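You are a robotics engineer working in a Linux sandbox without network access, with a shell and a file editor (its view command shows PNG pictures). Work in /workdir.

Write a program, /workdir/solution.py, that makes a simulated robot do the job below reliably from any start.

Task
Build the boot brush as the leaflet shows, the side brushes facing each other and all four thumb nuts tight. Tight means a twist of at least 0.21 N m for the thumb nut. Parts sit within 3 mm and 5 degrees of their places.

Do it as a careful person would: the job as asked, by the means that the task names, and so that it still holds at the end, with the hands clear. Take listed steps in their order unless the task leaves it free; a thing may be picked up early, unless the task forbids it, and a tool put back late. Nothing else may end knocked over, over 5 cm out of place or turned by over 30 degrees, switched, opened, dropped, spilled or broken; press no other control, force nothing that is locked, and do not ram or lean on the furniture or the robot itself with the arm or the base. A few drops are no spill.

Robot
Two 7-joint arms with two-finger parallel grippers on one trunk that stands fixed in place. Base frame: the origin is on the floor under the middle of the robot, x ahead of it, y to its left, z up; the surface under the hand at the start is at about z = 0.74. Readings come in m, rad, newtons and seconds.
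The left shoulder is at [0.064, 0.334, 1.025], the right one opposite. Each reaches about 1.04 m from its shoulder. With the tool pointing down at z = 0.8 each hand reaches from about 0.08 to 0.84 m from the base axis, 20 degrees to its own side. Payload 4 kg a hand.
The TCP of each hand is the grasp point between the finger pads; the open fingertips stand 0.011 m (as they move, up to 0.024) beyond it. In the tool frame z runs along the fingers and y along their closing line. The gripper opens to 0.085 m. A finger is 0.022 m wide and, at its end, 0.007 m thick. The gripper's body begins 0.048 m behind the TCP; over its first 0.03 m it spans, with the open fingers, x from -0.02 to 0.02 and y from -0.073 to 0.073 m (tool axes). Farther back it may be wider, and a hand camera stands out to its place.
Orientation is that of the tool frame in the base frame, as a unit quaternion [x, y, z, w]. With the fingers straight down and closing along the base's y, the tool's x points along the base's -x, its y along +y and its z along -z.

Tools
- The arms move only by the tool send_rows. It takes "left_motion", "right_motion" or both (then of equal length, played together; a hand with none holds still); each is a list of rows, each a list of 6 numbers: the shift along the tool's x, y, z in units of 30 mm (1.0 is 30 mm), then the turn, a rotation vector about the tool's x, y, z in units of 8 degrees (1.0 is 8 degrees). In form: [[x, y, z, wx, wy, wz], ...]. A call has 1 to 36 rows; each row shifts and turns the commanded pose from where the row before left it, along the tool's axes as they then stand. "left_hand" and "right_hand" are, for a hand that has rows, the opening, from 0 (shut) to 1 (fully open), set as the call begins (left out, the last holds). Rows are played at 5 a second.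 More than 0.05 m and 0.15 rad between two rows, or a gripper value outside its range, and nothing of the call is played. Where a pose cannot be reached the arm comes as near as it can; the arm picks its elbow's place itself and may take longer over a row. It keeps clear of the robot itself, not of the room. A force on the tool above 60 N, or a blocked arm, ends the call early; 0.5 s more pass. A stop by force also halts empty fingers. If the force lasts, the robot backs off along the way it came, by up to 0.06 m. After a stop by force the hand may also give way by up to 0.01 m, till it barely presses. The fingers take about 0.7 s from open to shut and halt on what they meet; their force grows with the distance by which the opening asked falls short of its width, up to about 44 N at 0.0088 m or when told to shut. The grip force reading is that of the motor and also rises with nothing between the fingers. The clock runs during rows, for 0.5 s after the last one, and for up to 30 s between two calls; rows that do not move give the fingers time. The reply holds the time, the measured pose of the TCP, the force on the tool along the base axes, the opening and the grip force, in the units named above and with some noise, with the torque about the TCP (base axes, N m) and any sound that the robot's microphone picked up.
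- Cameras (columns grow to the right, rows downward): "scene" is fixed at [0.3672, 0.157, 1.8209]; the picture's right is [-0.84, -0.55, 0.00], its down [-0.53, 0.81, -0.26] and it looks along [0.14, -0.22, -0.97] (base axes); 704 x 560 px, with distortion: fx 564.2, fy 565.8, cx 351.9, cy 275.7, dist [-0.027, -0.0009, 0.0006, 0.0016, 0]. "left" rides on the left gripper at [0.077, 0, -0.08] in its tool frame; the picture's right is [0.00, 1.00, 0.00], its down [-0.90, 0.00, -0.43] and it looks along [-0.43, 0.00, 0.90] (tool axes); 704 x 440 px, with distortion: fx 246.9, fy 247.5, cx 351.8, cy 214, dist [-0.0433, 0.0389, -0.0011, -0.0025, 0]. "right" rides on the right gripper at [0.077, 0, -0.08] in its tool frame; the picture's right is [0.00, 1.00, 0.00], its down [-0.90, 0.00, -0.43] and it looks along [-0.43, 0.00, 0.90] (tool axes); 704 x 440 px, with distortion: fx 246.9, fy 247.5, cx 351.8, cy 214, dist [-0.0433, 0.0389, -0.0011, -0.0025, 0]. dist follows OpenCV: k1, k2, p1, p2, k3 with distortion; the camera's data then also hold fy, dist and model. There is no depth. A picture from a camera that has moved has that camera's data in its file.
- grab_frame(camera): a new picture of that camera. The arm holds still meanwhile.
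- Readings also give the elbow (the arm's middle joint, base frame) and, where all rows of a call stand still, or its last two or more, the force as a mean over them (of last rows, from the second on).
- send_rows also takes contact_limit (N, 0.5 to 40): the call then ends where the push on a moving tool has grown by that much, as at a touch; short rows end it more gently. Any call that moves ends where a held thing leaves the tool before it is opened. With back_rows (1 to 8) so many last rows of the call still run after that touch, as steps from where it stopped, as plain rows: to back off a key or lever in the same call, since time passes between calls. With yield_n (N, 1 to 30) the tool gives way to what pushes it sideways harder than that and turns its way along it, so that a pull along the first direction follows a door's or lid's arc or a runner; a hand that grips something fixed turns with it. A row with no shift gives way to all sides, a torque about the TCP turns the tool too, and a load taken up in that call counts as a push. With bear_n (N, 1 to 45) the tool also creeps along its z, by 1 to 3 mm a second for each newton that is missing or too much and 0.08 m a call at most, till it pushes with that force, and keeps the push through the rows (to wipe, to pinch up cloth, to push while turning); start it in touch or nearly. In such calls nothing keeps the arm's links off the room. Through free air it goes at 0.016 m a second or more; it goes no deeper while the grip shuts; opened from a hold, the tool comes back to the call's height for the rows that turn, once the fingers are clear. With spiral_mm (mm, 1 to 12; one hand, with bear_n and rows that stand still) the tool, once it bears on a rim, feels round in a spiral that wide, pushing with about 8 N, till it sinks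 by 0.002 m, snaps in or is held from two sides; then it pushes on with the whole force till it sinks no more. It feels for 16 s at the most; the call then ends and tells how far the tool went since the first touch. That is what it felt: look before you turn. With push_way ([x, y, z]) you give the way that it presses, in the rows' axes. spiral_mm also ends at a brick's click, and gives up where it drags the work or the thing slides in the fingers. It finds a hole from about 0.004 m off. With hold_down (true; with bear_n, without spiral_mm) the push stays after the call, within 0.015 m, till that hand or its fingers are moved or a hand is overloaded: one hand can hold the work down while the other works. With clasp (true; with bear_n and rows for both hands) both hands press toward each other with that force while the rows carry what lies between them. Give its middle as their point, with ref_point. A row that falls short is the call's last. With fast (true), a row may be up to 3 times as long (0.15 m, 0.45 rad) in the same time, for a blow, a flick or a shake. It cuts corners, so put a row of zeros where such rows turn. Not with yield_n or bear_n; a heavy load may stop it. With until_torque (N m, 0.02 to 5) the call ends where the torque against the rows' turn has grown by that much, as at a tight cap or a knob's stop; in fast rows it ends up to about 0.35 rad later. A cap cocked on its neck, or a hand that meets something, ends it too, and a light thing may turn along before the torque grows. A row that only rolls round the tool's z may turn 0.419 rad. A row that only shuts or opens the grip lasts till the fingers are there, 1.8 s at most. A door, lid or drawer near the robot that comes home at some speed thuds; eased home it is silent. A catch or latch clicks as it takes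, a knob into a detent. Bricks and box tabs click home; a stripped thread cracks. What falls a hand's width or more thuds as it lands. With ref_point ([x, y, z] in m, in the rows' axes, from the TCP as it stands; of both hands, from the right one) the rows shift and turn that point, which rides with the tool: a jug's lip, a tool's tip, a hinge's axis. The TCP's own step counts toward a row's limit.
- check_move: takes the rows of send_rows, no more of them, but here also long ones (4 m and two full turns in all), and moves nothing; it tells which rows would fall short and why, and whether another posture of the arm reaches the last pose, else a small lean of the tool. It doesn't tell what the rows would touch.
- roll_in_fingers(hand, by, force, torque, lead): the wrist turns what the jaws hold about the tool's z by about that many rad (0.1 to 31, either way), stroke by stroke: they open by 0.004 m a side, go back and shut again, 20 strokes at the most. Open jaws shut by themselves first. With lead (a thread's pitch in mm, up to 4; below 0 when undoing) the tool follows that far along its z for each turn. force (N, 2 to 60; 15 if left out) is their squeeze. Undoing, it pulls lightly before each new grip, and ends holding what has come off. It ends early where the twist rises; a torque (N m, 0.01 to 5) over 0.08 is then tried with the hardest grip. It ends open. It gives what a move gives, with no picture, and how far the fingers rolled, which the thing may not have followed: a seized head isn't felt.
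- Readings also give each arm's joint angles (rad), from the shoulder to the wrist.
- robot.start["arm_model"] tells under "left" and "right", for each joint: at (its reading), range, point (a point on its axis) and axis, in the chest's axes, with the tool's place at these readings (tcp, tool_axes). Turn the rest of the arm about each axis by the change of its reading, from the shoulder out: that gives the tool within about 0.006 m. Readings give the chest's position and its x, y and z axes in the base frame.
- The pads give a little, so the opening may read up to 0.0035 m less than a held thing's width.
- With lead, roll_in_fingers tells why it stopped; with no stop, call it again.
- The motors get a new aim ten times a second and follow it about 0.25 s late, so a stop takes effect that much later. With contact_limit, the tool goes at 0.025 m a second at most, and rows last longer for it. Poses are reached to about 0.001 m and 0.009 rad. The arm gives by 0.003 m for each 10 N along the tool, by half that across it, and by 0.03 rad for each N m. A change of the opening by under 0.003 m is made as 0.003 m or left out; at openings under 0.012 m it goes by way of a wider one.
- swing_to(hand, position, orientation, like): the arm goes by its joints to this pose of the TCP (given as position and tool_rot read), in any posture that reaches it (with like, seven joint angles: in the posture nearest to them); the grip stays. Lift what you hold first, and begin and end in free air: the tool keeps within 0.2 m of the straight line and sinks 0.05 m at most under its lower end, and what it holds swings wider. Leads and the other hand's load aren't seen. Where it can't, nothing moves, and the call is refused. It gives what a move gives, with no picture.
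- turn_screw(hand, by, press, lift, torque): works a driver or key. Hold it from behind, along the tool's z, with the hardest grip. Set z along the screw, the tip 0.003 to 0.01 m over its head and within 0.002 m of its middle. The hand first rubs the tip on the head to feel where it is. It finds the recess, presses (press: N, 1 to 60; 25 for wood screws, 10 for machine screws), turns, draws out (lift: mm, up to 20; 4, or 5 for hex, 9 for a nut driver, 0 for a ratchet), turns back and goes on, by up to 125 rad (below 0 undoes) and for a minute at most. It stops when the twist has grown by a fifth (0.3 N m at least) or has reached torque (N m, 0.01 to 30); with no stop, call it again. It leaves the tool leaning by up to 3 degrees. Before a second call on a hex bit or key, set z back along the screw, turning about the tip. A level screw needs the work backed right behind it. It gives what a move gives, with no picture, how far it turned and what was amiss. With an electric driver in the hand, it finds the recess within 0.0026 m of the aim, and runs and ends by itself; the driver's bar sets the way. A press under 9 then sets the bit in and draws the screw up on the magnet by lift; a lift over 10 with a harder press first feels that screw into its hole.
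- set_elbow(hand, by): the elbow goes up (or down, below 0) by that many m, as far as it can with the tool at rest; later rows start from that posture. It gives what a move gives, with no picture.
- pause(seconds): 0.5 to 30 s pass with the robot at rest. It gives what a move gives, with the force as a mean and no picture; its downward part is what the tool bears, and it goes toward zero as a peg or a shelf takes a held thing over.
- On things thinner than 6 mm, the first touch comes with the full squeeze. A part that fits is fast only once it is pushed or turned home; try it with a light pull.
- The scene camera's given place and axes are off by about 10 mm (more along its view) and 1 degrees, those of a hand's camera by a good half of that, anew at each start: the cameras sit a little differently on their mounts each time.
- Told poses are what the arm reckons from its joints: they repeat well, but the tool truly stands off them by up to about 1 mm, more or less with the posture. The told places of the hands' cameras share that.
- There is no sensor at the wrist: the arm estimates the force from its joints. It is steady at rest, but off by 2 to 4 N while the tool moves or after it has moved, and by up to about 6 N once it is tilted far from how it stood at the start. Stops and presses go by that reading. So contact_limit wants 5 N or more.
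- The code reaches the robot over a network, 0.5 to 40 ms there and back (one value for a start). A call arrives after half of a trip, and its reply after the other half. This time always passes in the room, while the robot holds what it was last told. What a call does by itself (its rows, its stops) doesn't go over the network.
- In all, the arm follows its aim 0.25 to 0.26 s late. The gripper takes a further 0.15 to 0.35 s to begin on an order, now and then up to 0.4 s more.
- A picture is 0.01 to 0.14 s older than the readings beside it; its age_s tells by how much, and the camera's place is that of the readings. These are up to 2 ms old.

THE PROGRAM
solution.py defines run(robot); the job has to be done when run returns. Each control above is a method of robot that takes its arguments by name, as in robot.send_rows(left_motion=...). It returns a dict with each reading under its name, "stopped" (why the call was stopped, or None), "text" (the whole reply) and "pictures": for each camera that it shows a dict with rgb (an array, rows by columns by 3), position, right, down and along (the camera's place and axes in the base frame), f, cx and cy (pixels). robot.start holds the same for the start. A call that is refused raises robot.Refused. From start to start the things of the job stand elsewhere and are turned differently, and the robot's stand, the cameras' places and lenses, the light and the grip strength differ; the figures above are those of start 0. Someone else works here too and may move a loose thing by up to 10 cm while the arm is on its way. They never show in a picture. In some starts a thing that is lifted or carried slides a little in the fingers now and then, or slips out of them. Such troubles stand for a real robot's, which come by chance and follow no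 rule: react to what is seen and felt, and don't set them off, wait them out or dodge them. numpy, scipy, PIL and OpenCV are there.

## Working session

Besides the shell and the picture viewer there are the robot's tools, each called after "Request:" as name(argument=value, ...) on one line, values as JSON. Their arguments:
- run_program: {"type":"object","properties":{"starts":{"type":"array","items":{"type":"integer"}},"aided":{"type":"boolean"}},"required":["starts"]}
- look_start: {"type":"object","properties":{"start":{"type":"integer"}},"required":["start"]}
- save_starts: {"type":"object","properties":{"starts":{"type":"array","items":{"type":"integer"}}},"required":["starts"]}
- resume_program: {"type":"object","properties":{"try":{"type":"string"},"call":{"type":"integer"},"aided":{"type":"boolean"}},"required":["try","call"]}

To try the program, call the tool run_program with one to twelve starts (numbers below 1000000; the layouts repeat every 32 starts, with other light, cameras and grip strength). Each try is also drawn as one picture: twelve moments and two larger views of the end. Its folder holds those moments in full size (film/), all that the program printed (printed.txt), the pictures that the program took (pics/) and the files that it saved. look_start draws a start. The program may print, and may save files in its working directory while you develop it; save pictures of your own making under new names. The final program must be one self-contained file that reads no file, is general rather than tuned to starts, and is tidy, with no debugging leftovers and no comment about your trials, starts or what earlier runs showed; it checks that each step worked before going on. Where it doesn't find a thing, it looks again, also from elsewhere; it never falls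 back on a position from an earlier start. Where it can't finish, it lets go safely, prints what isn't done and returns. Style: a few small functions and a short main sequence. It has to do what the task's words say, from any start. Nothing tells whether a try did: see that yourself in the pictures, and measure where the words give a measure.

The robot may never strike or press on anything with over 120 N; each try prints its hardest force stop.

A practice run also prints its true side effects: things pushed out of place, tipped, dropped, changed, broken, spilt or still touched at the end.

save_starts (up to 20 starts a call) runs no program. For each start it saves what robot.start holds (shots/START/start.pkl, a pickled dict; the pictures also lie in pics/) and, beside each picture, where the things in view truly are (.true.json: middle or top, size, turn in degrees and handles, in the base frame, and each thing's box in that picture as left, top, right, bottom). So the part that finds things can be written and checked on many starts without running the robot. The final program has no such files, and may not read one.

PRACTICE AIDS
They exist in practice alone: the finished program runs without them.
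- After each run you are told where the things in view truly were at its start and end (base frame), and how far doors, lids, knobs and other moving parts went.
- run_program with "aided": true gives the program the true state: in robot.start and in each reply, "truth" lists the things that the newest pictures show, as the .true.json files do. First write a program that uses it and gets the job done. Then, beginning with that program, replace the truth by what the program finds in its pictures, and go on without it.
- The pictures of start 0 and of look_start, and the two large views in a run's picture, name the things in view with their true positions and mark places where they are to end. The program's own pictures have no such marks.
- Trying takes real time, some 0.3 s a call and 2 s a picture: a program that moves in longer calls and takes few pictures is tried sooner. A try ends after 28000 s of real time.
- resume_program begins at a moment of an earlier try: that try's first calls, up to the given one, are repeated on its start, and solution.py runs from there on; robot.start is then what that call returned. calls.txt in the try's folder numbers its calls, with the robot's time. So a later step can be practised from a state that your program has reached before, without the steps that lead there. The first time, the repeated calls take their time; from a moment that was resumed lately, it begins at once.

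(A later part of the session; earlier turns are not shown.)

```bash
cd /workdir; cat dev/src/10_geometry.py dev/src/20_shapes.py dev/src/25_maps.py
```

```text
"""Builds the boot brush as its leaflet shows: sole brushes, mud bar, spacers, side brushes, thumb nuts.

Things are found by fitting their shapes to the hand cameras' pictures, after each camera has been
calibrated on the base plate. Poses are 4 x 4 matrices in metres; shapes are written in millimetres.
"""
from copy import copy
from dataclasses import dataclass, replace
from functools import lru_cache
from itertools import chain, islice, product

import cv2
import numpy as np
from scipy.ndimage import gaussian_filter
from scipy.spatial.transform import Rotation

MM = 0.001
DEG = np.pi / 180
TABLE = 0.74
inv = np.linalg.inv
norm = np.linalg.norm


class Setback(Exception):
    """A step did not work; it may be tried again after a new look."""


# ---------------------------------------------------------------- geometry

def pose(position=(0, 0, 0), turn=(0, 0, 0)):
    """The pose with this position and this rotation vector."""
    matrix = np.eye(4)
    matrix[:3, :3] = cv2.Rodrigues(np.array(turn, float))[0]
    matrix[:3, 3] = position
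    return matrix


def spin(angle):
    return pose(turn=(0, 0, angle))


def raised(frame, height):
    return pose((0, 0, height)) @ frame


def turn_of(frame):
    return Rotation.from_matrix(frame[:3, :3]).as_rotvec()


def heading(frame):
    return np.arctan2(frame[1, 0], frame[0, 0])


def slant(frame):
    """How far the frame's z axis stands off the upward direction."""
    return np.arccos(np.clip(frame[2, 2], -1, 1))


def levelled(frame, z):
    return pose((*frame[:2, 3], z)) @ spin(heading(frame))


def is_near(frame, other, distance, angle):
    return norm(frame[:3, 3] - other[:3, 3]) < distance and norm(turn_of(inv(frame) @ other)) < angle


def wrap(angle):
    return (angle + np.pi) % (2 * np.pi) - np.pi


def apply(frame, points):
    return np.asarray(points) @ frame[:3, :3].T + frame[:3, 3]


def unit(vectors):
    return vectors / np.maximum(norm(vectors, axis=-1, keepdims=True), 1e-12)


def lattice(low, high, pitch):
    """Points all through a box."""
    return np.array(list(product(*(np.linspace(a, b, int((b - a) / pitch) + 2) for a, b in zip(low, high)))))


def nudged(frame, step, pivot):
    """The frame after a shift and a turn (six numbers) along the axes of the pivot."""
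    return pivot @ pose(step[:3], step[3:]) @ inv(pivot) @ frame


DOWN = pose(turn=(0, np.pi, 0))


# ---------------------------------------------------------------- shapes

UNSEEN, BLUE, GREEN, WOOD, RUST, BLACK, WHITE, BRASS, STEEL, HOLE = range(10)


class Solid:
    """A convex upright prism of one colour. A HOLE is only the mouth of a bore, an UNSEEN one a line on an underside."""

    def __init__(self, outline, low, high, colour, sharp=True, creased=True):
        outline = np.asarray(outline, float)
        self.colour = colour
        bottom, top = (np.c_[outline, np.full(len(outline), z)] * MM for z in (low, high))
        self.corners = np.r_[bottom, top]
        up = np.array([0, 0, 1.0])
        sides = unit(np.cross(np.roll(top, -1, 0) - top, up))
        self.normals = np.r_[sides, [up, -up]]
        self.offsets = np.r_[(sides * top).sum(1), high * MM, -low * MM]
        self.edges = []
        for k in range(len(outline) if sharp else 0):
            following = (k + 1) % len(outline)
            self.add_edge(top[k], top[following], sides[k], -up if colour == UNSEEN else up, creased)
            if high > low:
                self.add_edge(bottom[k], bottom[following], sides[k], -up, creased)
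                self.add_edge(bottom[k], top[k], sides[k], sides[k - 1], crease=False)

    def add_edge(self, start, end, face, other_face, crease):
        """Samples an edge: point, direction, both faces' normals, colour, whether it shows as a crease."""
        length = norm(end - start)
        count = int(np.clip(length / (2.5 * MM), 1, 4 + length / (5 * MM)))
        for share in (np.arange(count) + 0.5) / count:
            self.edges.append(np.r_[start + share * (end - start), (end - start) / length,
                                    face, other_face, self.colour, crease])

    def moved(self, frame):
        other, turn = copy(self), frame[:3, :3].T
        other.corners, other.normals = apply(frame, self.corners), self.normals @ turn
        other.offsets = self.offsets + other.normals @ frame[:3, 3]
        other.edges = [np.r_[apply(frame, edge[:3]), (edge[3:12].reshape(3, 3) @ turn).ravel(), edge[12:]] for edge in self.edges]
        return other

    def gaps(self, points):
        """How far each point lies outside this solid, at least."""
        return (points @ self.normals.T - self.offsets).max(1)

    def hides(self, points, eye):
        """Which of the points this solid hides from the eye."""
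        depth = self.offsets - 0.2 * MM - points @ self.normals.T
        rate = (eye - points) @ self.normals.T
        crossing = depth / np.where(abs(rate) < 1e-12, 1e-12, rate)
        enter = np.where(rate < 0, crossing, 0).max(1)
        leave = np.where(rate >= 0, crossing, 1).min(1)
        return np.maximum(enter, 0) < np.minimum(leave, 1)


def box(xs, ys, zs, colour=BLACK, sharp=True, creased=True):
    (x0, x1), (y0, y1) = sorted(xs), sorted(ys)
    return Solid([(x0, y0), (x1, y0), (x1, y1), (x0, y1)], *zs, colour, sharp, creased)


def rod(x, y, diameter, zs, colour, sharp=True):
    angles = np.linspace(0, 2 * np.pi, 12 if diameter < 12 else 32, endpoint=False)
    radius = diameter / 2 / np.cos(angles[1] / 2)
    return Solid(np.c_[x + radius * np.cos(angles), y + radius * np.sin(angles)], *zs, colour, sharp)


def bore(x, y, diameter, z):
    return rod(x, y, diameter, (z, z), HOLE)


def ring_below(diameter):
    return rod(0, 0, diameter, (0, 0), UNSEEN)


@dataclass(eq=False)
class Kind:
    """A kind of thing. Its frame lies under its middle, x along its length; the fingers close along y."""
    name: str
    solids: list
    colour: int                 # the colour that gives it away
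    period: float               # it looks the same after this turn about z; 0 if it is round
    count: int = 1
    sides: tuple = (0, 0)       # y of the faces that the fingers take
    tip_height: float = 0       # of the fingertips over its underside
    grip_offsets: tuple = (0,)  # where along x it may be taken
    entry: float = 0            # how far it slides down its pins, posts or slots
    bites: tuple = ()           # pieces (axis, xs, ys, zs) that may be squeezed along that axis to pick it up anyhow
    reversible: bool = False    # whether it is the same upside down
    slack: float = 10           # how far above its seat it may seem to stop and yet be home
    most_lean: float = 56       # of the tool, in degrees, as it fits the part
    most_slew: float = 0        # by how many degrees the closing fingers may turn it
    rolls: tuple = (0,)         # the turns about x, in degrees, at which it stands on the table

    def __post_init__(self):
        self.edges = np.array([edge for solid in self.solids for edge in solid.edges])
        self.corners = np.concatenate([solid.corners for solid in self.solids])
        self.skin = np.r_[self.corners, self.edges[:, :3]]
        self.middle = (self.corners.min(0) + self.corners.max(0)) / 2
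        self.size = np.ptp(self.corners, axis=0)
        self.width = (self.sides[1] - self.sides[0]) * MM

    def resting(self, middle, angle, roll=0):
        """The pose in which it stands on the table, with its middle at this place and with this heading."""
        frame = spin(angle) @ pose(turn=(roll * DEG, 0, 0))
        frame[:3, 3] = *(middle[:2] - apply(frame, self.middle)[:2]), TABLE - apply(frame, self.corners)[:, 2].min()
        return frame

    def alike(self, frame):
        """The poses that cannot be told from this one."""
        return np.array([frame @ spin(angle) for angle in np.arange(0, 2 * np.pi - 0.01, self.period or 15 * DEG)])

    def turned_over(self, frame):
        """The pose with the other side up, and the first solid in the same place."""
        middle = self.solids[0].corners.mean(0)
        return frame @ pose(middle) @ DOWN @ pose(-middle)

    def coincides(self, frame, other, distance, angle):
        """Whether it lies much the same in both poses."""
        offset = inv(frame) @ other
        twist = abs((heading(offset) + self.period / 2) % self.period - self.period / 2) if self.period else 0
        return norm(apply(offset, self.middle) - self.middle) < distance and max(slant(offset), twist) < angle


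PLATE = 13.7
PINS = list(product((-62, 0, 62), (-36, 36)))
POSTS = list(product((-66.9, 53.1), (-100, 100)))
SLOT = -114
THREAD = 7.5     # a nut that is set on its post has this far to go

BASE = Kind("base", [box((-129.4, 92.7), (-124.5, 124.5), (0, 12.5), GREEN)]
            + [rod(x, y, 6.4, (22.8, 23.8), WHITE) for x, y in PINS]
            + [rod(x, y, 7.5, (PLATE, 88.5), GREEN) for x, y in POSTS]
            + [rod(x, y, 7.5, (88.5, 96.7), WHITE) for x, y in POSTS]
            + [rod(x, y, 6, (96.7, 101), WHITE) for x, y in POSTS]
            + [box((SLOT - 8.3, SLOT + 8.3), (58.1 * s, 77.6 * s), (PLATE, 41.3), GREEN) for s in (-1, 1)],
            GREEN, 2 * np.pi)
SOLE = Kind("sole brush", [box((-55, 55), (-18, 18), (0, 15), WOOD, creased=False)]
            + [box((-51, 51), (y - 2.9, y + 2.9), (15, 39), BLACK, sharp=False) for y in (-13.2, -4.4, 4.4, 13.2)],
            BLACK, np.pi, 3, (-18, 18), 3, (0, -15, 15), 10,
            ((1, (-53, 53), (-18, 18), (0, 15)), (1, (-50, 50), (-16, 16), (19, 39)), (2, (-50, 50), (-16, 16), (0, 39))),
            slack=5.5, most_slew=8)
BAR = Kind("mud bar", [box((-70, 70), (-2, 2), (10, 52), STEEL, creased=False),
                       box((-69.1, 69.1), (-1.1, 1.1), (8, 8), UNSEEN, sharp=False), box((-69.1, 69.1), (-1.1, 1.1), (54, 54), STEEL)],
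           STEEL, np.pi, 1, (-2, 2), 34, (0, -20, 20, -40, 40), 28,
           ((1, (-70, 70), (-2, 2), (8, 54)), (2, (-70, 70), (-2, 2), (8, 54))), reversible=True, most_slew=16)
BLOCK = Kind("bar block", [box((-40, 40), (-28, 28), (0, 8), WOOD), box((-40, 40), (-12, 12), (8, 26), WOOD)], WOOD, np.pi)
# The mud bar as it stands in its block.
RACK = replace(BAR, solids=BLOCK.solids + BAR.solids, colour=WOOD, reversible=False, bites=((1, (-70, 70), (-2, 2), (33, 54)),))
SPACER = Kind("spacer", [rod(0, 0, 22, (0.6, 34.4), WHITE), rod(0, 0, 20, (0, 0.6), WHITE, sharp=False), bore(0, 0, 8.7, 34.4)],
              WHITE, 0, 4, (-11, 11), 22, (0,), 87.3,
              ((1, (-4, 4), (-11, 11), (0, 35)), (2, (-7, 7), (-7, 7), (0, 35))), reversible=True)
SIDE = Kind("side brush", [box((-85, 85), (-13, 13), (0, 40), WOOD),
                           box((-78, 78), (13, 42), (3, 37), RUST, sharp=False),
                           bore(-60, 0, 9.2, 40), bore(60, 0, 9.2, 40)],
            RUST, 2 * np.pi, 2, (-13, 42), 18, (0, -20, 20), 52.3,
            ((1, (-78, 78), (-13, 42), (3, 37)), (2, (-85, 85), (-13, 13), (0, 40))), reversible=True, most_slew=8, rolls=(0, -6))
NUT = Kind("thumb nut", [rod(0, 0, 29, (5.4, 16.5), BRASS), rod(0, 0, 16, (0, 5.4), BRASS, sharp=False), bore(0, 0, 8.6, 16.5),
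                        ring_below(8.6), ring_below(16)],
           BRASS, 0, 4, (-15, 15), 4, (0,), 4.8,
           ((1, (-4, 4), (-15, 15), (5.4, 16.5)), (2, (-5.5, 5.5), (-5.5, 5.5), (0, 16.5))), slack=1.3, most_lean=1)


SEATS = ([(SOLE, pose((x * MM, 0, PLATE * MM)) @ spin(np.pi / 2)) for x in (0, -62, 62)]
         + [(BAR, pose((SLOT * MM, 0, (PLATE - 8) * MM)) @ spin(np.pi / 2))]
         + [(SPACER, pose(np.multiply((x, y, PLATE), MM))) for x, y in POSTS]
         + [(SIDE, pose(np.multiply((-6.9, y, PLATE + 35), MM)) @ spin(turn)) for y, turn in ((-100, 0), (100, np.pi))]
         + [(NUT, pose(np.multiply((x, y, PLATE + 75 + THREAD), MM))) for x, y in POSTS])


def fingertip(width):
    """How far the fingertips stand beyond the TCP at this opening."""
    return np.sqrt((57.1 * MM) ** 2 - (width / 2 - 4.9 * MM) ** 2) - 31.8 * MM


def fingers(width):
    """The fingers and their links at this opening, as boxes in the tool frame."""
    half, tip = width / 2 / MM, fingertip(width) / MM
    solids = [box((-20, 20), (-half - 33, half + 33), (-78, -48), sharp=False)]
    for s in (-1, 1):
        solids += [box((-11, 11), (s * half, s * (half + 7.5)), (tip - 7, tip), sharp=False),
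                   box((-11, 11), (s * half, s * (half + 13.5)), (tip - 38, tip - 7), sharp=False),
                   box((-18, 18), (s * half * 0.7, s * (half + 31)), (-48, tip - 39), sharp=False)]
    return solids


HAND_BODY = [box((-20, 20), (-72, 72), (-95, -62), sharp=False), rod(0, 0, 84, (-310, -98), BLACK, sharp=False),
             box((40, 100), (-18, 18), (-120, -80), sharp=False), box((-58, -30), (-18, 18), (-120, -82), sharp=False),
             box((35, 86), (-47, 47), (-172, -134), sharp=False)]


@lru_cache
def hand_points(width):
    """Points all over the hand at this opening, in the tool frame."""
    points = []
    for solid in fingers(width) + HAND_BODY:
        inner = lattice(solid.corners.min(0), solid.corners.max(0), 9 * MM)
        points.append(inner[abs(solid.gaps(inner)) < 3 * MM])
    return np.concatenate(points)


@dataclass(eq=False)
class Thing:
    kind: Kind
    pose: np.ndarray

    @property
    def middle(self):
        return apply(self.pose, self.kind.middle)

    @property
    def foot(self):
        """How far its lowest point is over the table."""
        return apply(self.pose, self.kind.corners)[:, 2].min() - TABLE

    @property
    def upright(self):
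        return slant(self.pose) < 7 * DEG and abs(self.foot) < MM


def assembly(parts):
    """The base with these parts on it, as one shape."""
    return replace(BASE, solids=BASE.solids + [solid.moved(part.pose) for part in parts for solid in part.kind.solids])


def carried(frame, things):
    """The things, whose poses are given in this frame, in the robot's frame."""
    return [Thing(thing.kind, frame @ thing.pose) for thing in things]



# ---------------------------------------------------------------- maps of the table

CELL = 2 * MM
GRID = (700, 900)
GRID_CORNER = np.array([0, -0.9])
TALLEST = 0.28


def cells(points):
    index = np.clip(((points[..., :2] - GRID_CORNER) / CELL).astype(np.int32), 0, np.subtract(GRID, 1))
    return index[..., 0], index[..., 1]


def heights_of(things):
    """A map of how high these things stand."""
    heights = np.full(GRID, TABLE, np.float32)
    shapes = [apply(thing.pose, solid.corners) for thing in things for solid in thing.kind.solids]
    for corners in sorted(shapes, key=lambda corners: corners[:, 2].max()):
        cv2.fillConvexPoly(heights, cv2.convexHull(np.stack(cells(corners)[::-1], 1).astype(np.int32)), corners[:, 2].max())
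    return heights


def foreign_heights(mask):
    """A map of how high what covers these cells may stand. The leaflet is the tallest, and leans back from its near edge."""
    depth = cv2.dilate(np.cumsum(mask, axis=0, dtype=np.float32) * CELL, np.ones((1, 41)))
    return TABLE + mask * np.minimum(30 * MM + 2 * depth, TALLEST)


def widened(heights, margin):
    size = 1 + 2 * round(margin / CELL)
    return cv2.dilate(heights, cv2.getStructuringElement(cv2.MORPH_ELLIPSE, (size, size)))


def opened(mask, margin):
    """The mask without what is narrower than twice the margin."""
    return widened(1 - widened((~mask).astype(np.uint8), margin), margin) > 0
```

```bash
cd /workdir; cat dev/build.sh dev/drop2.py dev/trace.py dev/dbg.py dev/t65.py dev/t70.py; cat runs/031_start330/log.txt | cut -c1-220 | head -150
```

```text
#!/bin/bash
# usage: build.sh [extra files appended]
cd /workdir; cat dev/src/[0-9]*.py > dev/sol.py; cat dev/sol.py "$@" > solution.py; python3 -c "import ast;ast.parse(open('solution.py').read())"
# ---- development only: lets parts go on purpose to exercise the recovery
_RNG=[None]; _DROPS=[]; _FRESH=[False]
_P={'sole brush':.12,'mud bar':.6,'spacer':.25,'side brush':.35,'thumb nut':.25}
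_travel=Hand.travel
def _dropping(self,target,width=None):
    if _RNG[0] is None: _RNG[0]=np.random.default_rng(int(self.robot.start['pictures']['left']['f']*1000)+SEED)
    rng=_RNG[0]
    if self.load and _FRESH[0]:
        _FRESH[0]=False; name=self.load.kind.name
        if rng.random()<_P[name]*0.3**_DROPS.count(name):
            _DROPS.append(name)
            rows=self.rows(self.route(target),25*MM); cut=min(int(rng.integers(3,8) if rng.random()<.55 else rng.uniform(.3,1)*len(rows)),len(rows)-1)
            print("DROP",name,cut,len(rows))
            self.send(rows[:cut]); load,self.load=self.load,None
            self.send(rows[cut:cut+3]+[STILL]*3,self.width+8*MM)
            self.load=load; self.send([STILL]*5,0)
    return _travel(self,target,width)
Hand.travel=_dropping
_take=take
def take(bench,plan):
    _take(bench,plan); _FRESH[0]=True
def tighten(bench,number): return True
SEED=1
# ---- development tracing
import functools as _ft
class _Proxy:
    def __init__(s, robot): s._r=robot; s.start=robot.start; s.Refused=robot.Refused; s.n=0
    def __getattr__(s, name):
        f=getattr(s._r, name)
        def call(**k):
            r=f(**k); s.n+=1
            if name!='check_move' and 'time' in r: _NOTE['time']=r['time']
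            if r.get('truth') is not None and name=='grab_frame': _NOTE['truth']=r['truth']
            if name in ('grab_frame','check_move','pause'): return r
            side='left' if ('left_motion' in k or k.get('hand')=='left') else 'right'
            opts={a:(round(b,3) if isinstance(b,float) else b) for a,b in k.items() if not a.endswith('_motion') and a not in ('push_way','position','orientation','like','hand')}
            print(f"    #{s.n} t{r['time']:.0f} {side[0]} {name if name!='send_rows' else len(k[side+'_motion'])} {opts or ''} p{np.round(np.array(r[side+'_position'])*1000,1)} w{r[side+'_width']*1000:.1f} F{np.round(r[side+'_force'],1)}", ('STOP '+r['stopped'][:60]) if r['stopped'] else '', r.get('sound') or '', r.get('fingers rolled',''), r[side+'_joint angles'] if name=='swing_to' else '', [x for x in r['text'].split('\n') if 'ound' in x and 'round' not in x] or '')
            return r
        return call
_TN={'sole brush':'sole brush','mud bar':'mud bar','spacer':'post spacer','side brush':'side brush','thumb nut':'thumb nut','base':'boot brush base','bar block':'bar block'}
def _true(thing):
    c=[t for t in (_NOTE.get('truth') or []) if t['name']==_TN[thing.kind.name]]
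    if not c: return 'no truth'
    m=apply(thing.pose,(BAR if thing.kind is RACK else thing.kind).middle)
    t=min(c,key=lambda t:norm(np.array(t['centre'])-m))
    return f"true-est {mm(np.array(t['centre'])-m)} yaw {t.get('yaw')} tilt {t.get('tilt')}"
def _wrap(name, before=None, after=None, owner=None):
    space=globals()
    f=getattr(owner,name) if owner else space[name]
    @_ft.wraps(f)
    def g(*a,**k):
        t0=_time.process_time()
        b=before(*a,**k) if before else None
        try: r=f(*a,**k)
        except Setback as e:
            print(f"  {name} SETBACK {e}"); raise
        except Exception:
            print("Error", _tb.format_exc()); raise
        if after: print(f"  {name} [v{len(_LOG)-1} cpu{_time.process_time()-t0:.1f}]", after(r,b,*a,**k))
        return r
    setattr(owner,name,g) if owner else space.__setitem__(name,g)
def _plan(p): return f"{p.hand.side} {p.part.kind.name} at {show(p.part.pose)} lean {np.degrees(leaning(p.grip)):.0f}/{np.degrees(leaning(p.pick)):.0f} off {mm(p.grip[:3,3])} w{p.width*1000:.0f}+{p.gap*1000:.0f} goal {show(p.goal) if p.goal is not None else None} cost {p.cost:.2f}"
_fit_edges=fit_edges
def fit_edges(*a,**k):
    r=_fit_edges(*a,**k); _NOTE['edges']=round(float(r[1]),2); _FIT[0]=r[0]; return r
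_FIT=[None]
def _things(b): return ''.join(f"\n      {t.kind.name} {show(t.pose)}" for t in [b.base]+b.loose)
def _state(bench): return dict(base=bench.base.pose.copy(),fitted={n:(t.kind.name,t.pose) for n,t in bench.fitted.items()},loose=[('rack' if t.kind is RACK else t.kind.name,t.pose) for t in bench.loose],strays=[(t.kind.name,t.pose) for t in bench.strays])
_wrap('survey',after=lambda r,b,s:_things(s)+f" missing {[k.name for k in s.missing()]} foreign {(s.foreign>TABLE+MM).sum()}",owner=Bench)
_wrap('calibrate',after=lambda r,b,s,h:f"{h.side} {delta(CAMERA,h.mount)} base {show(s.base.pose)}",owner=Bench)
_wrap('place_base',before=lambda s,v:s.base and s.base.pose,after=lambda r,b,s,v:f"{r} edges {_NOTE.get('near')} {delta(b,s.base.pose) if b is not None else ''}",owner=Bench)
_wrap('observe',before=lambda s,v:[(t,t.pose) for t in s.loose],after=lambda r,b,s,v:f"{len(s.loose)}"+''.join(f" GONE {t.kind.name} {show(p)}" for t,p in b if t not in s.loose)+''.join(f" NEW {t.kind.name} {show(t.pose)}" for t in s.loose if t not in [x for x,_ in b])+''.join(f" MOVED {t.kind.name} {delta(p,t.pose)}" for t,p in b if norm(t.pose[:3,3]-p[:3,3])>.005),owner=Bench)
def _td(s,stray,place):
    print("  track_down",stray.kind.name,show(stray.pose),'at',mm(place)); _NOTE['track']=dict(_state(s),kind=stray.kind.name,pose=stray.pose,place=place,first=len(_LOG))
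    return len(s.fitted)
_wrap('track_down',before=_td,after=lambda r,b,s,stray,place:f"{r} fitted {b}->{len(s.fitted)}",owner=Bench)
_wrap('locate',after=lambda r,b,traces,kind,*a:None if r is None else f"{kind.name} {show(r)} foot {Thing(kind,r).foot*1000:.1f} upright {Thing(kind,r).upright} "+_true(Thing(kind,r)))
_wrap('choose_plan',after=lambda r,b,*a:_plan(r))
_wrap('approach',after=lambda r,b,*a:_plan(r)+' '+_true(r.part))
_B=[None]
_binit=Bench.__init__
def _bi(s,robot): _binit(s,robot); _B[0]=s
Bench.__init__=_bi
_look=Hand.look
def _lk(h):
    v=_look(h); b=_B[0]
    if b and b.base: _LOG[v.index]['state']=_state(b)
    if h.load: _LOG[v.index]['load']=(h.load.kind.name,h.load.pose.copy())
    return v
Hand.look=_lk
def _sh(view,part,spread,others):
    _LOG[view.index]['shows']=dict(_state(_B[0]),kind='rack' if part.kind is RACK else part.kind.name,pose=part.pose)
_wrap('seen_at',before=_sh,after=lambda r,b,view,part,spread,others:f"{r is not None} {part.kind.name} edges {_NOTE['edges']} {delta(part.pose,_FIT[0])} "+_true(Thing(part.kind,_FIT[0])))
_fn=fit_nearby
def fit_nearby(*a):
    r=_fn(*a); _NOTE['near']=round(float(r[1]),2); return r
_wrap('check_load',before=lambda v,*a:v.hand.load.pose,after=lambda r,b,v,*a:f"{v.hand.load.kind.name} slid(tool axes) {delta(np.eye(4),v.hand.load.pose@inv(b))} edges {_NOTE.get('edges')} "+_true(v.load[0]))
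_wrap('refit_base',before=lambda bench,*a:bench.base.pose,after=lambda r,b,bench,view,n:f"seat moved {delta(b@SEATS[n][1],r@SEATS[n][1])} edges {_NOTE['near']} {_NOTE['edges']}")
_wrap('press_home',after=lambda r,b,hand,t:f"{r} above {(hand.pose[2,3]-t[2,3])*1000:.1f} aside {mm((inv(t)@hand.pose)[:2,3])}")
_wrap('nut_height',after=lambda r,b,bench,hand,n:f"to go {r[1]*1000:.1f} edges {_NOTE['edges']} "+_true(Thing(NUT,pose(r[0]))))
_wrap('plan_meeting',after=lambda r,b,g,t:None if r is None else f"{show(r[0])} giver {show(r[0]@inv(g.load.pose))} taker {show(r[0]@r[1])}")
_wrap('resting_pose',after=lambda r,b,bench,hand:f"{show(r)} can_stand {can_stand(hand)}")
_wrap('draw_base_near',after=lambda r,b,bench:show(bench.base.pose))
_wrap('fit_part',before=lambda b,n:print(f"== {n} {SEATS[n][0].name}{' (fitted)' if n in b.fitted else ''}"))
_wrap('recover',before=lambda b,*a:print("== recover"))
_run=run
def run(robot):
    t0=_time.time()
    try: _run(_Proxy(robot))
    except Exception: print(_tb.format_exc()); _b.print("EXC")
    finally:
        print('END sim',_NOTE.get('time'),'real',_time.time()-t0); dump()
# ---- development harness (not part of the final program)
import pickle, time as _time, traceback as _tb
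np.set_printoptions(precision=4, suppress=True, linewidth=200)
_LOG = []
_NOTE = {}
_view_init = View.__init__
def _logged(self, hand, picture, *a, **k):
    _view_init(self, hand, picture, *a, **k)
    import sys
    fr = sys._getframe(1); names = []
    while fr and len(names) < 4:
        names.append(fr.f_code.co_name); fr = fr.f_back
    self.index = len(_LOG)
    _LOG.append(dict(side=hand.side, reading={k: v for k, v in hand.reading.items() if k not in ('pictures', 'arm_model', 'text', 'truth')},
                     picture={k: v for k, v in picture.items() if k != 'rgb'}, png=cv2.imencode('.webp', picture['rgb'], [cv2.IMWRITE_WEBP_QUALITY, 101])[1].tobytes(),
                     mount=hand.mount.copy(), where='<'.join(names), note=dict(_NOTE), truth=_NOTE.get('truth')))
View.__init__ = _logged
def dump():
    pickle.dump(_LOG, open('views.pkl', 'wb'))
def mm(x): return np.round(np.asarray(x) * 1000, 2)
def show(T): return f"{mm(T[:3,3])} h{np.degrees(heading(T)):.2f} s{np.degrees(slant(T)):.2f}"
def delta(A, B):
    D = inv(A) @ B
    return f"{mm(D[:3,3])} {np.round(np.degrees(turn_of(D)),2)}"
import builtins as _b
_OUT = open('log.txt', 'w')
def print(*a, **k):
    _b.print(*a, **k, file=_OUT); _OUT.flush()
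from t28 import *
def load_bench(d,k,key='track'):
    L=pickle.load(open(d+'/views.pkl','rb')); M={e['side']:e['mount'] for e in L}
    st=L[k]['note']['track'] if key=='track' else L[k]['state']
    b=Bench(Rob(start(int(d.split('start')[1])%32))); KN=dict(BYNAME,rack=RACK)
    s0=next(e['state'] for e in L[16:] if 'state' in e)
    b.base=Thing(BASE,L[15]['state']['base']); b.loose=[Thing(KN[n],p) for n,p in s0['loose']]
    b.map_table([mkview(e,M[e['side']]) for e in L[:16]])
    b.base=Thing(BASE,st['base']); b.loose=[Thing(KN[n],p) for n,p in st['loose']]; b.fitted={n:Thing(KN[k_],p) for n,(k_,p) in st['fitted'].items()}
    return b,L,st
if __name__=='__main__':
    d='/workdir/runs/030_start346'
    b,L,st=load_bench(d,35); views=[mkview(e) for e in L[35:39]]
    tr=b.traces(views); blk=[t for t in b.loose if t.kind is BLOCK][0]
    for f in fine_fits(tr,BAR,[blk.pose],b.things()): print(show(f[0]),f[1],f[2],np.round(np.array(f[3])*1e6), 0.4*np.prod(BAR.size[:2])*1e6)
    pl=likely_places(tr,BAR)
    for p in islice(pl,3):
        print('place',mm(p))
        for f in fine_fits(tr,BAR,rough_fits(tr,BAR,p,b.things()),b.things()): print('  ',show(f[0]),round(f[1],2),round(f[2]),np.round(np.array(f[3])*1e6))
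    ims=[np.hstack([PAL[t.colours],t.view.rgb.astype(np.uint8)]) for t in tr]
    cv2.imwrite('/tmp/a.png',np.vstack(ims)[...,::-1])
    print('block',show(blk.pose),[t for t in L[36]['truth'] if 'mud' in t['name']], b.foreign.dtype)
    fr=locate(tr,BAR,[st['pose'],blk.pose],b.things()); th=Thing(BAR,fr); print(show(fr),mm(th.middle),th.foot,th.upright)
    b.loose.append(th); p=choose_plan(b,BAR,SEATS[3][1]); print(p.hand.side,show(p.grip),show(p.pick),p.cost,p.goal)
    fake_take(b,p); print(can_stand(p.hand), plan_seat(p.hand,BAR,inv(p.hand.load.pose)[None],Room(b.heights()),b.base.pose@SEATS[3][1])[1])
    b.loose.remove(th) if th in b.loose else 0
    fits=list(fine_fits(tr,BAR,[st['pose'],blk.pose],b.things())); best=max(fits,key=lambda f:f[2])[0]
    for f in fine_fits(tr,BAR,lookalikes(BAR,best),b.things()): print('  ',show(f[0]),round(f[1],2),round(f[2]),np.round(np.array(f[3])*1e6))
from t65 import *
d='/workdir/runs/030_start345'
b,L,st=load_bench(d,45,'state')
th=[t for t in b.loose if not t.upright][0]; t0=time.time()
for h in b.hands:
    p=plan_for(h,th,Room(b.heights(but=th))); print(time.time()-t0)
    if p: print(h.side,show(p.grip),show(p.pick),p.cost,p.width,p.gap,'lean',leaning(p.pick)/DEG,'tilt',np.degrees(np.arcsin(p.pick[2,1])),delta(th.pose,p.pick@inv(p.grip))); q=p
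fake_take(b,q); print(fake_stand(b,q.hand))
    #1 t6 l 28  p[ 480.3  529.9 1049.9] w85.1 F[-0.4  0.1  0.1]     
    #2 t12 r 28  p[ 479.  -530.2 1049.2] w85.1 F[-0.5  3.2 -1.1]     
    #3 t15 l 10 {'left_hand': 1.0} p[ 500.2  299.9 1030.7] w85.1 F[-0.3 -0.7  0.5]     
    #5 t18 l 9 {'left_hand': 1.0} p[ 700.5  300.6 1030.3] w85.1 F[-2.1  0.6  1.6]     
    #7 t21 l 12  p[ 478.7  529.7 1049.4] w85.1 F[-1.   0.2  0.7]     
    #8 t23 r 10 {'right_hand': 1.0} p[ 500.  -299.9 1029.3] w85.1 F[-1.9  1.2 -1.2]     
    #10 t26 r 9 {'right_hand': 1.0} p[ 699.6 -300.3 1029.6] w85.1 F[-1.1 -0.7  1.7]     
  place_base [v3 cpu1.5] True edges None 
    #12 t34 r 29  p[600.5 -42.  938.9] w85.1 F[-1.4  0.8 -0.3]     
    #14 t36 r 7  p[628.   78.6 910.3] w85.1 F[ 0.3  0.7 -0.5]     
    #16 t40 r 15  p[629.3  78.1 910.2] w85.1 F[0.4 0.8 0. ]     
    #18 t44 r 15  p[628.9  78.6 910.7] w85.1 F[-0.5  2.3 -0.2]     
    #20 t48 r 15  p[629.1  79.  909.7] w85.1 F[-0.6  2.  -1.5]     
    #22 t50 r 7  p[599.3 -42.2 939.9] w85.1 F[-0.8  2.7  1. ]     
  calibrate [v9 cpu12.4] right [-2.95 -3.48 -1.91] [-0.06 -0.04 -0.46] base [629.96 107.64 740.  ] h89.29 s0.00
    #24 t66 r 18  p[ 479.9 -529.6 1051.7] w85.1 F[-0.3  2.8 -0.8]     
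    #25 t71 l 25  p[601.3 209.4 939.6] w85.1 F[-1.4  0.   0.2]     
    #27 t73 l 7  p[629.1  88.5 910.1] w85.1 F[-0.1  1.3  0.7]     
    #29 t77 l 15  p[630.   89.8 910.3] w85.1 F[-0.6  0.9  1.1]     
    #31 t81 l 15  p[629.7  89.3 910.4] w85.1 F[-0.8  0.6  0.2]     
    #33 t85 l 15  p[629.7  90.3 910.7] w85.1 F[-1.   0.3  1.3]     
    #35 t87 l 7  p[598.7 208.7 939.7] w85.1 F[-0.9  0.9 -1.4]     
  calibrate [v15 cpu12.9] left [ -9.52   3.11 -10.27] [-0.66  0.39  0.06] base [629.75 107.31 740.  ] h89.26 s0.00
  survey [v15 cpu34.2] 
      base [629.75 107.31 740.  ] h89.26 s0.00
      side brush [564.88 256.57 741.41] h4.13 s6.00
      side brush [ 661.   -157.57  741.41] h-6.46 s6.00
      sole brush [434.47 430.47 740.  ] h20.20 s0.00
      sole brush [577.   386.76 740.  ] h17.91 s0.00
      sole brush [837.69 353.15 740.  ] h111.72 s0.00
      mud bar [680.13 368.91 740.  ] h93.98 s0.00
      thumb nut [ 520.85 -121.32  740.  ] h0.00 s0.00
      thumb nut [ 539.43 -399.89  740.  ] h0.00 s0.00
      thumb nut [ 480.94 -175.89  740.  ] h0.00 s0.00
      thumb nut [ 578.2  -319.44  740.  ] h0.00 s0.00
      spacer [384.63  -2.4  740.  ] h0.00 s0.00
      spacer [422.69 -62.08 740.  ] h0.00 s0.00
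      spacer [ 508.68 -288.21  740.  ] h0.00 s0.00
      spacer [ 675.77 -299.13  740.  ] h0.00 s0.00 missing [] foreign 24242
    #37 t110 l 16  p[ 479.   528.9 1050.8] w85.1 F[-0.1 -1.3  1.5]     
    #38 t115 r 22 {'right_hand': 0.282} p[592.8 107.3 880.5] w24.4 F[-1.2  1.5 -0.3]     
  place_base [v16 cpu0.6] True edges 0.9 [ 0.17 -0.3   0.  ] [ 0.    0.   -0.03]
    #40 t121 r 4 {'contact_limit': 10} p[593.5 107.  782.1] w24.4 F[-0.9  1.7  0.4]     
    #41 t123 r 5 {'right_hand': 0.0} p[593.6 107.  782.2] w7.9 F[-0.4  1.5  0.6]     
    #42 t124 r 3  p[593.4 107.  782.2] w7.9 F[5.5 0.4 0.3]     
    #43 t125 r 3  p[593.2 107.  782.2] w7.9 F[12.7  1.9  0.3]     
    #44 t127 r 3  p[593.  107.  782.2] w7.9 F[18.   0.6  0.2]     
    #45 t128 r 3  p[590.1 107.4 782.4] w7.9 F[19.8 -2.1 -1. ]     
    #46 t129 r 3  p[585.6 108.  782.1] w7.9 F[20.3 -4.1 -0.2]     
    #47 t130 r 3  p[580.1 109.  781.8] w7.9 F[19.2 -4.9  0.2]     
    #48 t131 r 3  p[576.4 109.9 781.6] w7.9 F[19.4 -5.1 -0.2]     
    #49 t132 r 3  p[571.8 111.6 781.5] w7.9 F[19.7 -5.7 -0.9]     
    #50 t133 r 3  p[568.  112.8 781.2] w7.9 F[19.2 -7.3 -0.2]     
    #51 t135 r 3  p[562.8 115.  781.2] w7.9 F[18.1 -5.4 -1. ]     
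    #52 t136 r 5  p[563.3 114.7 781.3] w7.9 F[ 0.1 -1.7 -0.7]     
    #53 t138 r 5 {'right_hand': 0.282} p[562.8 116.  782.2] w23.8 F[-2.4  0.2 -1.2]     
    #54 t139 r 4  p[562.8 116.3 881.2] w23.8 F[-1.1  1.5 -1. ]     
    #55 t144 r 22  p[ 483.7 -531.1 1048.4] w23.8 F[ 0.7  2.8 -0.8]     
    #56 t150 l 26 {'left_hand': 1.0} p[567.9  88.9 939.5] w85.1 F[-1.5 -0.3  0.3]     
  place_base [v17 cpu0.7] True edges 0.89 [1.34 0.07 0.  ] [0.   0.   0.96]
  draw_base_near [v17 cpu2.6] [599.55 115.75 740.  ] h90.19 s0.00
  draw_base_near [v17 cpu0.0] [599.55 115.75 740.  ] h90.19 s0.00
== 0 sole brush
  choose_plan [v17 cpu0.1] left sole brush at [434.47 430.47 740.  ] h20.20 s0.00 lean 0/0 off [-0.    0.   26.78] w36+8 goal [599.55 115.75 753.7 ] h-179.81 s0.00 cost 0.17
    #58 t157 l 28 {'left_hand': 1.0} p[434.1 430.5 880.7] w85.1 F[-0.3 -0.1  0.3]     
  observe [v18 cpu0.1] 14
  seen_at [v18 cpu0.0] True sole brush edges 0.78 [ 0.07 -0.05  0.  ] [0.   0.   0.09] true-est [ 0.77  1.77 -0.5 ] yaw -160.0 tilt 0
    #60 t160 l 5 {'left_hand': 0.612} p[434.1 430.3 880.7] w52.5 F[-0.4 -0.1  0.5]     
    #61 t161 l 3 {'left_hand': 0.612} p[433.1 428.1 816.5] w52.5 F[ 0.  -0.7  1.2]     
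  observe [v19 cpu0.1] 14
  seen_at [v19 cpu0.0] True sole brush edges 0.9 [-0.01 -0.02  0.  ] [0.   0.   0.02] true-est [ 0.36  1.04 -0.5 ] yaw -160.0 tilt 0
  approach [v19 cpu0.8] left sole brush at [433.64 428.96 740.  ] h20.42 s0.00 lean 0/0 off [-0.    0.   26.78] w36+8 goal [599.55 115.75 753.7 ] h-179.81 s0.00 cost 0.02 true-est [ 0.36  1.04 -0.5 ] yaw -160.0 tilt 0
    #63 t162 l 2  p[434.  429.6 817.4] w52.5 F[-0.2 -0.2  0.8]     
    #64 t165 l 3 {'contact_limit': 10} p[433.1 428.7 766.3] w52.5 F[-0.2  0.4  0.2]     
    #65 t167 l 5 {'left_hand': 0.0} p[433.2 428.7 766.5] w36.0 F[-0.2  0.1  0.6]     
    #66 t173 l 27  p[601.4 116.4 881.7] w36.0 F[ 0.8  0.3 -0.6]     
  check_load [v20 cpu0.3] sole brush slid(tool axes) [0.05 0.25 5.44] [-0.01  0.02 -0.02] edges 0.83 true-est [ 1.04 -0.2   1.74] yaw -179.0 tilt 1
  refit_base [v20 cpu0.3] seat moved [-0.1   0.02 -0.13] [-0.07  0.01  0.11] edges 0.93 0.93
    #68 t175 l 4  p[598.2 115.6 823.8] w36.0 F[ 0.1  0.2 -0.8]     
  check_load [v21 cpu0.4] sole brush slid(tool axes) [ 0.09  0.09 -0.51] [ 0.02  0.   -0.02] edges 0.85 true-est [ 1.15 -0.3   1.13] yaw -180.0 tilt 1
  refit_base [v21 cpu0.3] seat moved [0.29 0.29 0.33] [-0.08 -0.01  0.  ] edges 0.82 0.81
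    #70 t177 l 2  p[599.3 115.9 803.8] w34.0 F[-1.7 -1.   0.5]     
    #71 t178 l 2  p[599.2 115.9 804.2] w34.0 F[-1.8 -0.2  1.4]     
    #72 t179 l 2  p[598.4 115.9 804.5] w34.0 F[ 1.3 -0.1  4.1]     
    #73 t180 l 11 {'contact_limit': 16} p[598.7 115.8 803.7] w34.0 F[ 1.1 -0.8  2.1] STOP stopped in row 5 (left hand): the force on the tool changed     
    #75 t183 l 2 {'contact_limit': 10} p[598.9 115.5 804. ] w34.0 F[2.9 0.1 1.1]     
  press_home [v21 cpu0.0] False above 18.5 aside [0.17 0.22]
    #76 t184 l 2  p[597.7 116.1 822.8] w34.0 F[-1.2  0.5 -1.3]     
  check_load [v22 cpu0.4] sole brush slid(tool axes) [-1.81  0.15  9.76] [-0.   -0.01  0.04] edges 0.72 true-est [ 1.59  0.41 -9.12] yaw -180.0 tilt 1
  refit_base [v22 cpu0.3] seat moved [-0.22 -0.16  0.3 ] [-0.04 -0.01 -0.03] edges 0.82 0.81
    #78 t186 l 2  p[600.1 116.  813.3] w34.0 F[-1.4 -0.1  1. ]     
    #79 t187 l 2  p[598.8 115.8 813.2] w34.0 F[ 0.  -0.5  0.2]     
    #80 t188 l 2  p[599.4 116.5 812.8] w34.0 F[-0.8 -0.9  1.6]     
    #81 t190 l 11 {'contact_limit': 16} p[599.9 116.3 803.8] w34.0 F[-2.   1.1  1.2] STOP stopped in row 9 (left hand): the force on the tool changed     
    #83 t193 l 5 {'contact_limit': 10} p[599.2 116.2 812.5] w34.0 F[-0.2  0.2  0.1]     
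  press_home [v22 cpu0.0] False above 17.3 aside [-0.06 -0.11]
    #84 t194 l 2  p[600.2 115.8 833.7] w34.0 F[ 0.2 -0.1 -0.6]     
  check_load [v23 cpu0.3] sole brush slid(tool axes) [1.16 0.03 8.65] [-0.   -0.   -0.22] edges 0.82 true-est [-0.07  0.55 -0.36] yaw -179.0 tilt 1
  refit_base [v23 cpu0.2] seat moved [-0.19  0.28  0.08] [-0.02 -0.    0.01] edges 0.81 0.8
    #86 t195 l 2  p[601.5 116.4 820.7] w34.0 F[ 0.2 -1.2 -0.7]     
    #87 t196 l 2  p[600.8 115.2 822.2] w34.0 F[-0.9 -0.8 -0.9]     
    #88 t197 l 2  p[601.5 116.2 821.9] w34.0 F[-1.2 -0.4 -0.9]     
    #89 t199 l 11 {'contact_limit': 16} p[602.4 115.7 814.7] w34.0 F[-2.  -0.3 -0.1] STOP stopped in row 8 (left hand): the force on the tool changed     
    #91 t202 l 4 {'contact_limit': 10} p[601.7 116.  821. ] w34.0 F[-1.7  0.8 -0.2]     
  press_home [v23 cpu0.0] False above 17.4 aside [ 0.44 -0.13]
    #92 t203 l 2  p[599.6 115.6 842.2] w34.0 F[ 0.1 -0.2  0. ]     
  check_load [v24 cpu0.4] sole brush slid(tool axes) [ 0.08 -0.03 -0.52] [ 0.01 -0.01  0.04] edges 0.75 true-est [ 0.3  -0.19 -0.38] yaw -180.0 tilt 0
  refit_base [v24 cpu0.3] seat moved [ 0.31 -0.17  0.35] [-0.07 -0.07 -0.  ] edges 0.82 0.81
    #94 t205 l 2  p[596.7 116.3 821.2] w34.0 F[-0.6 -0.3 -0.5]     
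    #95 t206 l 2  p[596.  115.6 821. ] w34.0 F[0.  0.3 0.1]     
    #96 t208 l 11 {'contact_limit': 16} p[596.2 115.6 814.8] w34.0 F[ 0.3 -0.4  0.4] STOP stopped in row 8 (left hand): the force on the tool changed     
    #98 t210 l 4 {'contact_limit': 10} p[595.5 115.7 820.7] w34.0 F[-1.8 -0.8  0.1]     
  press_home [v24 cpu0.0] False above 17.3 aside [-0.48  0.3 ]
    #99 t212 l 2  p[600.2 116.2 841.5] w34.0 F[-0.8  0.2 -0.6]     
  check_load [v25 cpu0.4] sole brush slid(tool axes) [-0.02  0.05  0.19] [-0.01 -0.01 -0.02] edges 0.82 true-est [ 0.    0.4  -0.49] yaw 180.0 tilt 1
  refit_base [v25 cpu0.3] seat moved [-0.01  0.22  0.15] [-0.06 -0.   -0.03] edges 0.83 0.83
    #101 t213 l 2  p[602.8 116.  821.3] w34.0 F[-0.9  0.  -0.7]     
    #102 t215 l 11 {'contact_limit': 16} p[604.  115.7 814.8] w34.0 F[-0.2  0.6  1.9] STOP stopped in row 7 (left hand): the force on the tool changed     
    #104 t218 l 4 {'contact_limit': 10} p[603.2 116.  821.4] w34.0 F[0.  0.3 0.1]     
  press_home [v25 cpu0.0] False above 18.0 aside [ 0.26 -0.14]
  fit_part SETBACK the sole brush does not go home
Setback: the sole brush does not go home.
== recover
    #105 t219 l 4  p[602.6 116.5 905.5] w34.0 F[-0.6 -0.2 -1.3]     
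  resting_pose [v25 cpu0.1] [ 420. -240.  740.] h150.00 s0.00 can_stand True
    #106 t226 l 30  p[ 418.8 -239.2  819.3] w34.0 F[-0.1 -0.2 -0.5]     
    #107 t230 l 15 {'contact_limit': 7} p[ 420.1 -240.6  789.3] w34.0 F[-0.4 -0.1  1. ] STOP stopped in row 14 (left hand): the force on the tool changed    
    #109 t233 l 5 {'left_hand': 0.494} p[ 419.9 -240.4  789.4] w41.9 F[-0.8  0.2  1.7]     
    #110 t235 l 7  p[ 419.6 -239.8  838.9] w41.9 F[-0.3  0.3  0.8]     
    #111 t236 l 3  p[ 419.9 -239.3  881.5] w41.9 F[ 0.   0.9 -0.3]     
  observe [v26 cpu0.4] 13 GONE spacer [ 508.68 -288.21  740.  ] h0.00 s0.00
  seen_at [v26 cpu0.0] True sole brush edges 0.81 [-0.01  0.    0.  ] [ 0.    0.   -0.03] true-est [ 2.52 -0.46 -0.5 ] yaw 149.0 tilt 0
    #113 t242 l 21 {'left_hand': 1.0} p[569.4  90.8 937.6] w84.8 F[-0.1 -0.3  0.9]     
  place_base [v27 cpu0.6] True edges 0.88 [0.11 0.06 0.  ] [ 0.    0.   -0.04]
    #115 t248 l 25 {'left_hand': 1.0} p[ 500.2  300.1 1030.7] w84.8 F[-2.   0.   1.1]     
  observe [v28 cpu0.1] 13
    #117 t251 l 9 {'left_hand': 1.0} p[ 699.4  299.7 1030.5] w84.8 F[-1.6  0.5  1.7]     
  observe [v29 cpu0.3] 13
    #119 t255 l 12  p[ 480.9  531.4 1049.5] w84.8 F[-0.6 -0.2  0.4]     
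    #120 t258 r 10 {'right_hand': 1.0} p[ 499.5 -299.5 1029.9] w85.1 F[-1.   3.1  0.3]     
  observe [v30 cpu0.4] 14 NEW spacer [ 508.76 -287.98  740.  ] h0.00 s0.00
== 0 sole brush
  choose_plan [v30 cpu0.2] left sole brush at [576.33 387.33 740.  ] h18.00 s0.00 lean 0/0 off [-0.    0.   26.78] w36+8 goal [599.43 115.52 753.7 ] h-179.78 s0.00 cost 0.02
    #122 t261 r 10  p[ 479.5 -530.8 1049.2] w85.1 F[-0.8  2.6  1.9]     
    #123 t264 l 10 {'left_hand': 1.0} p[576.4 386.6 881.4] w84.8 F[-0.3 -0.5  1.3]     
  observe [v31 cpu0.3] 14
  seen_at [v31 cpu0.0] True sole brush edges 0.91 [-0.01 -0.03  0.  ] [0.   0.   0.02] true-est [ 2.2   1.86 -0.5 ] yaw -164.0 tilt 0
    #125 t266 l 5 {'left_hand': 0.612} p[576.4 386.4 881.3] w52.1 F[-0.4 -0.5  1.3]     
    #126 t268 l 3 {'left_hand': 0.612} p[575.  384.  816.3] w52.1 F[-0.8 -0.3  1.1]     
  observe [v32 cpu0.3] 14
```

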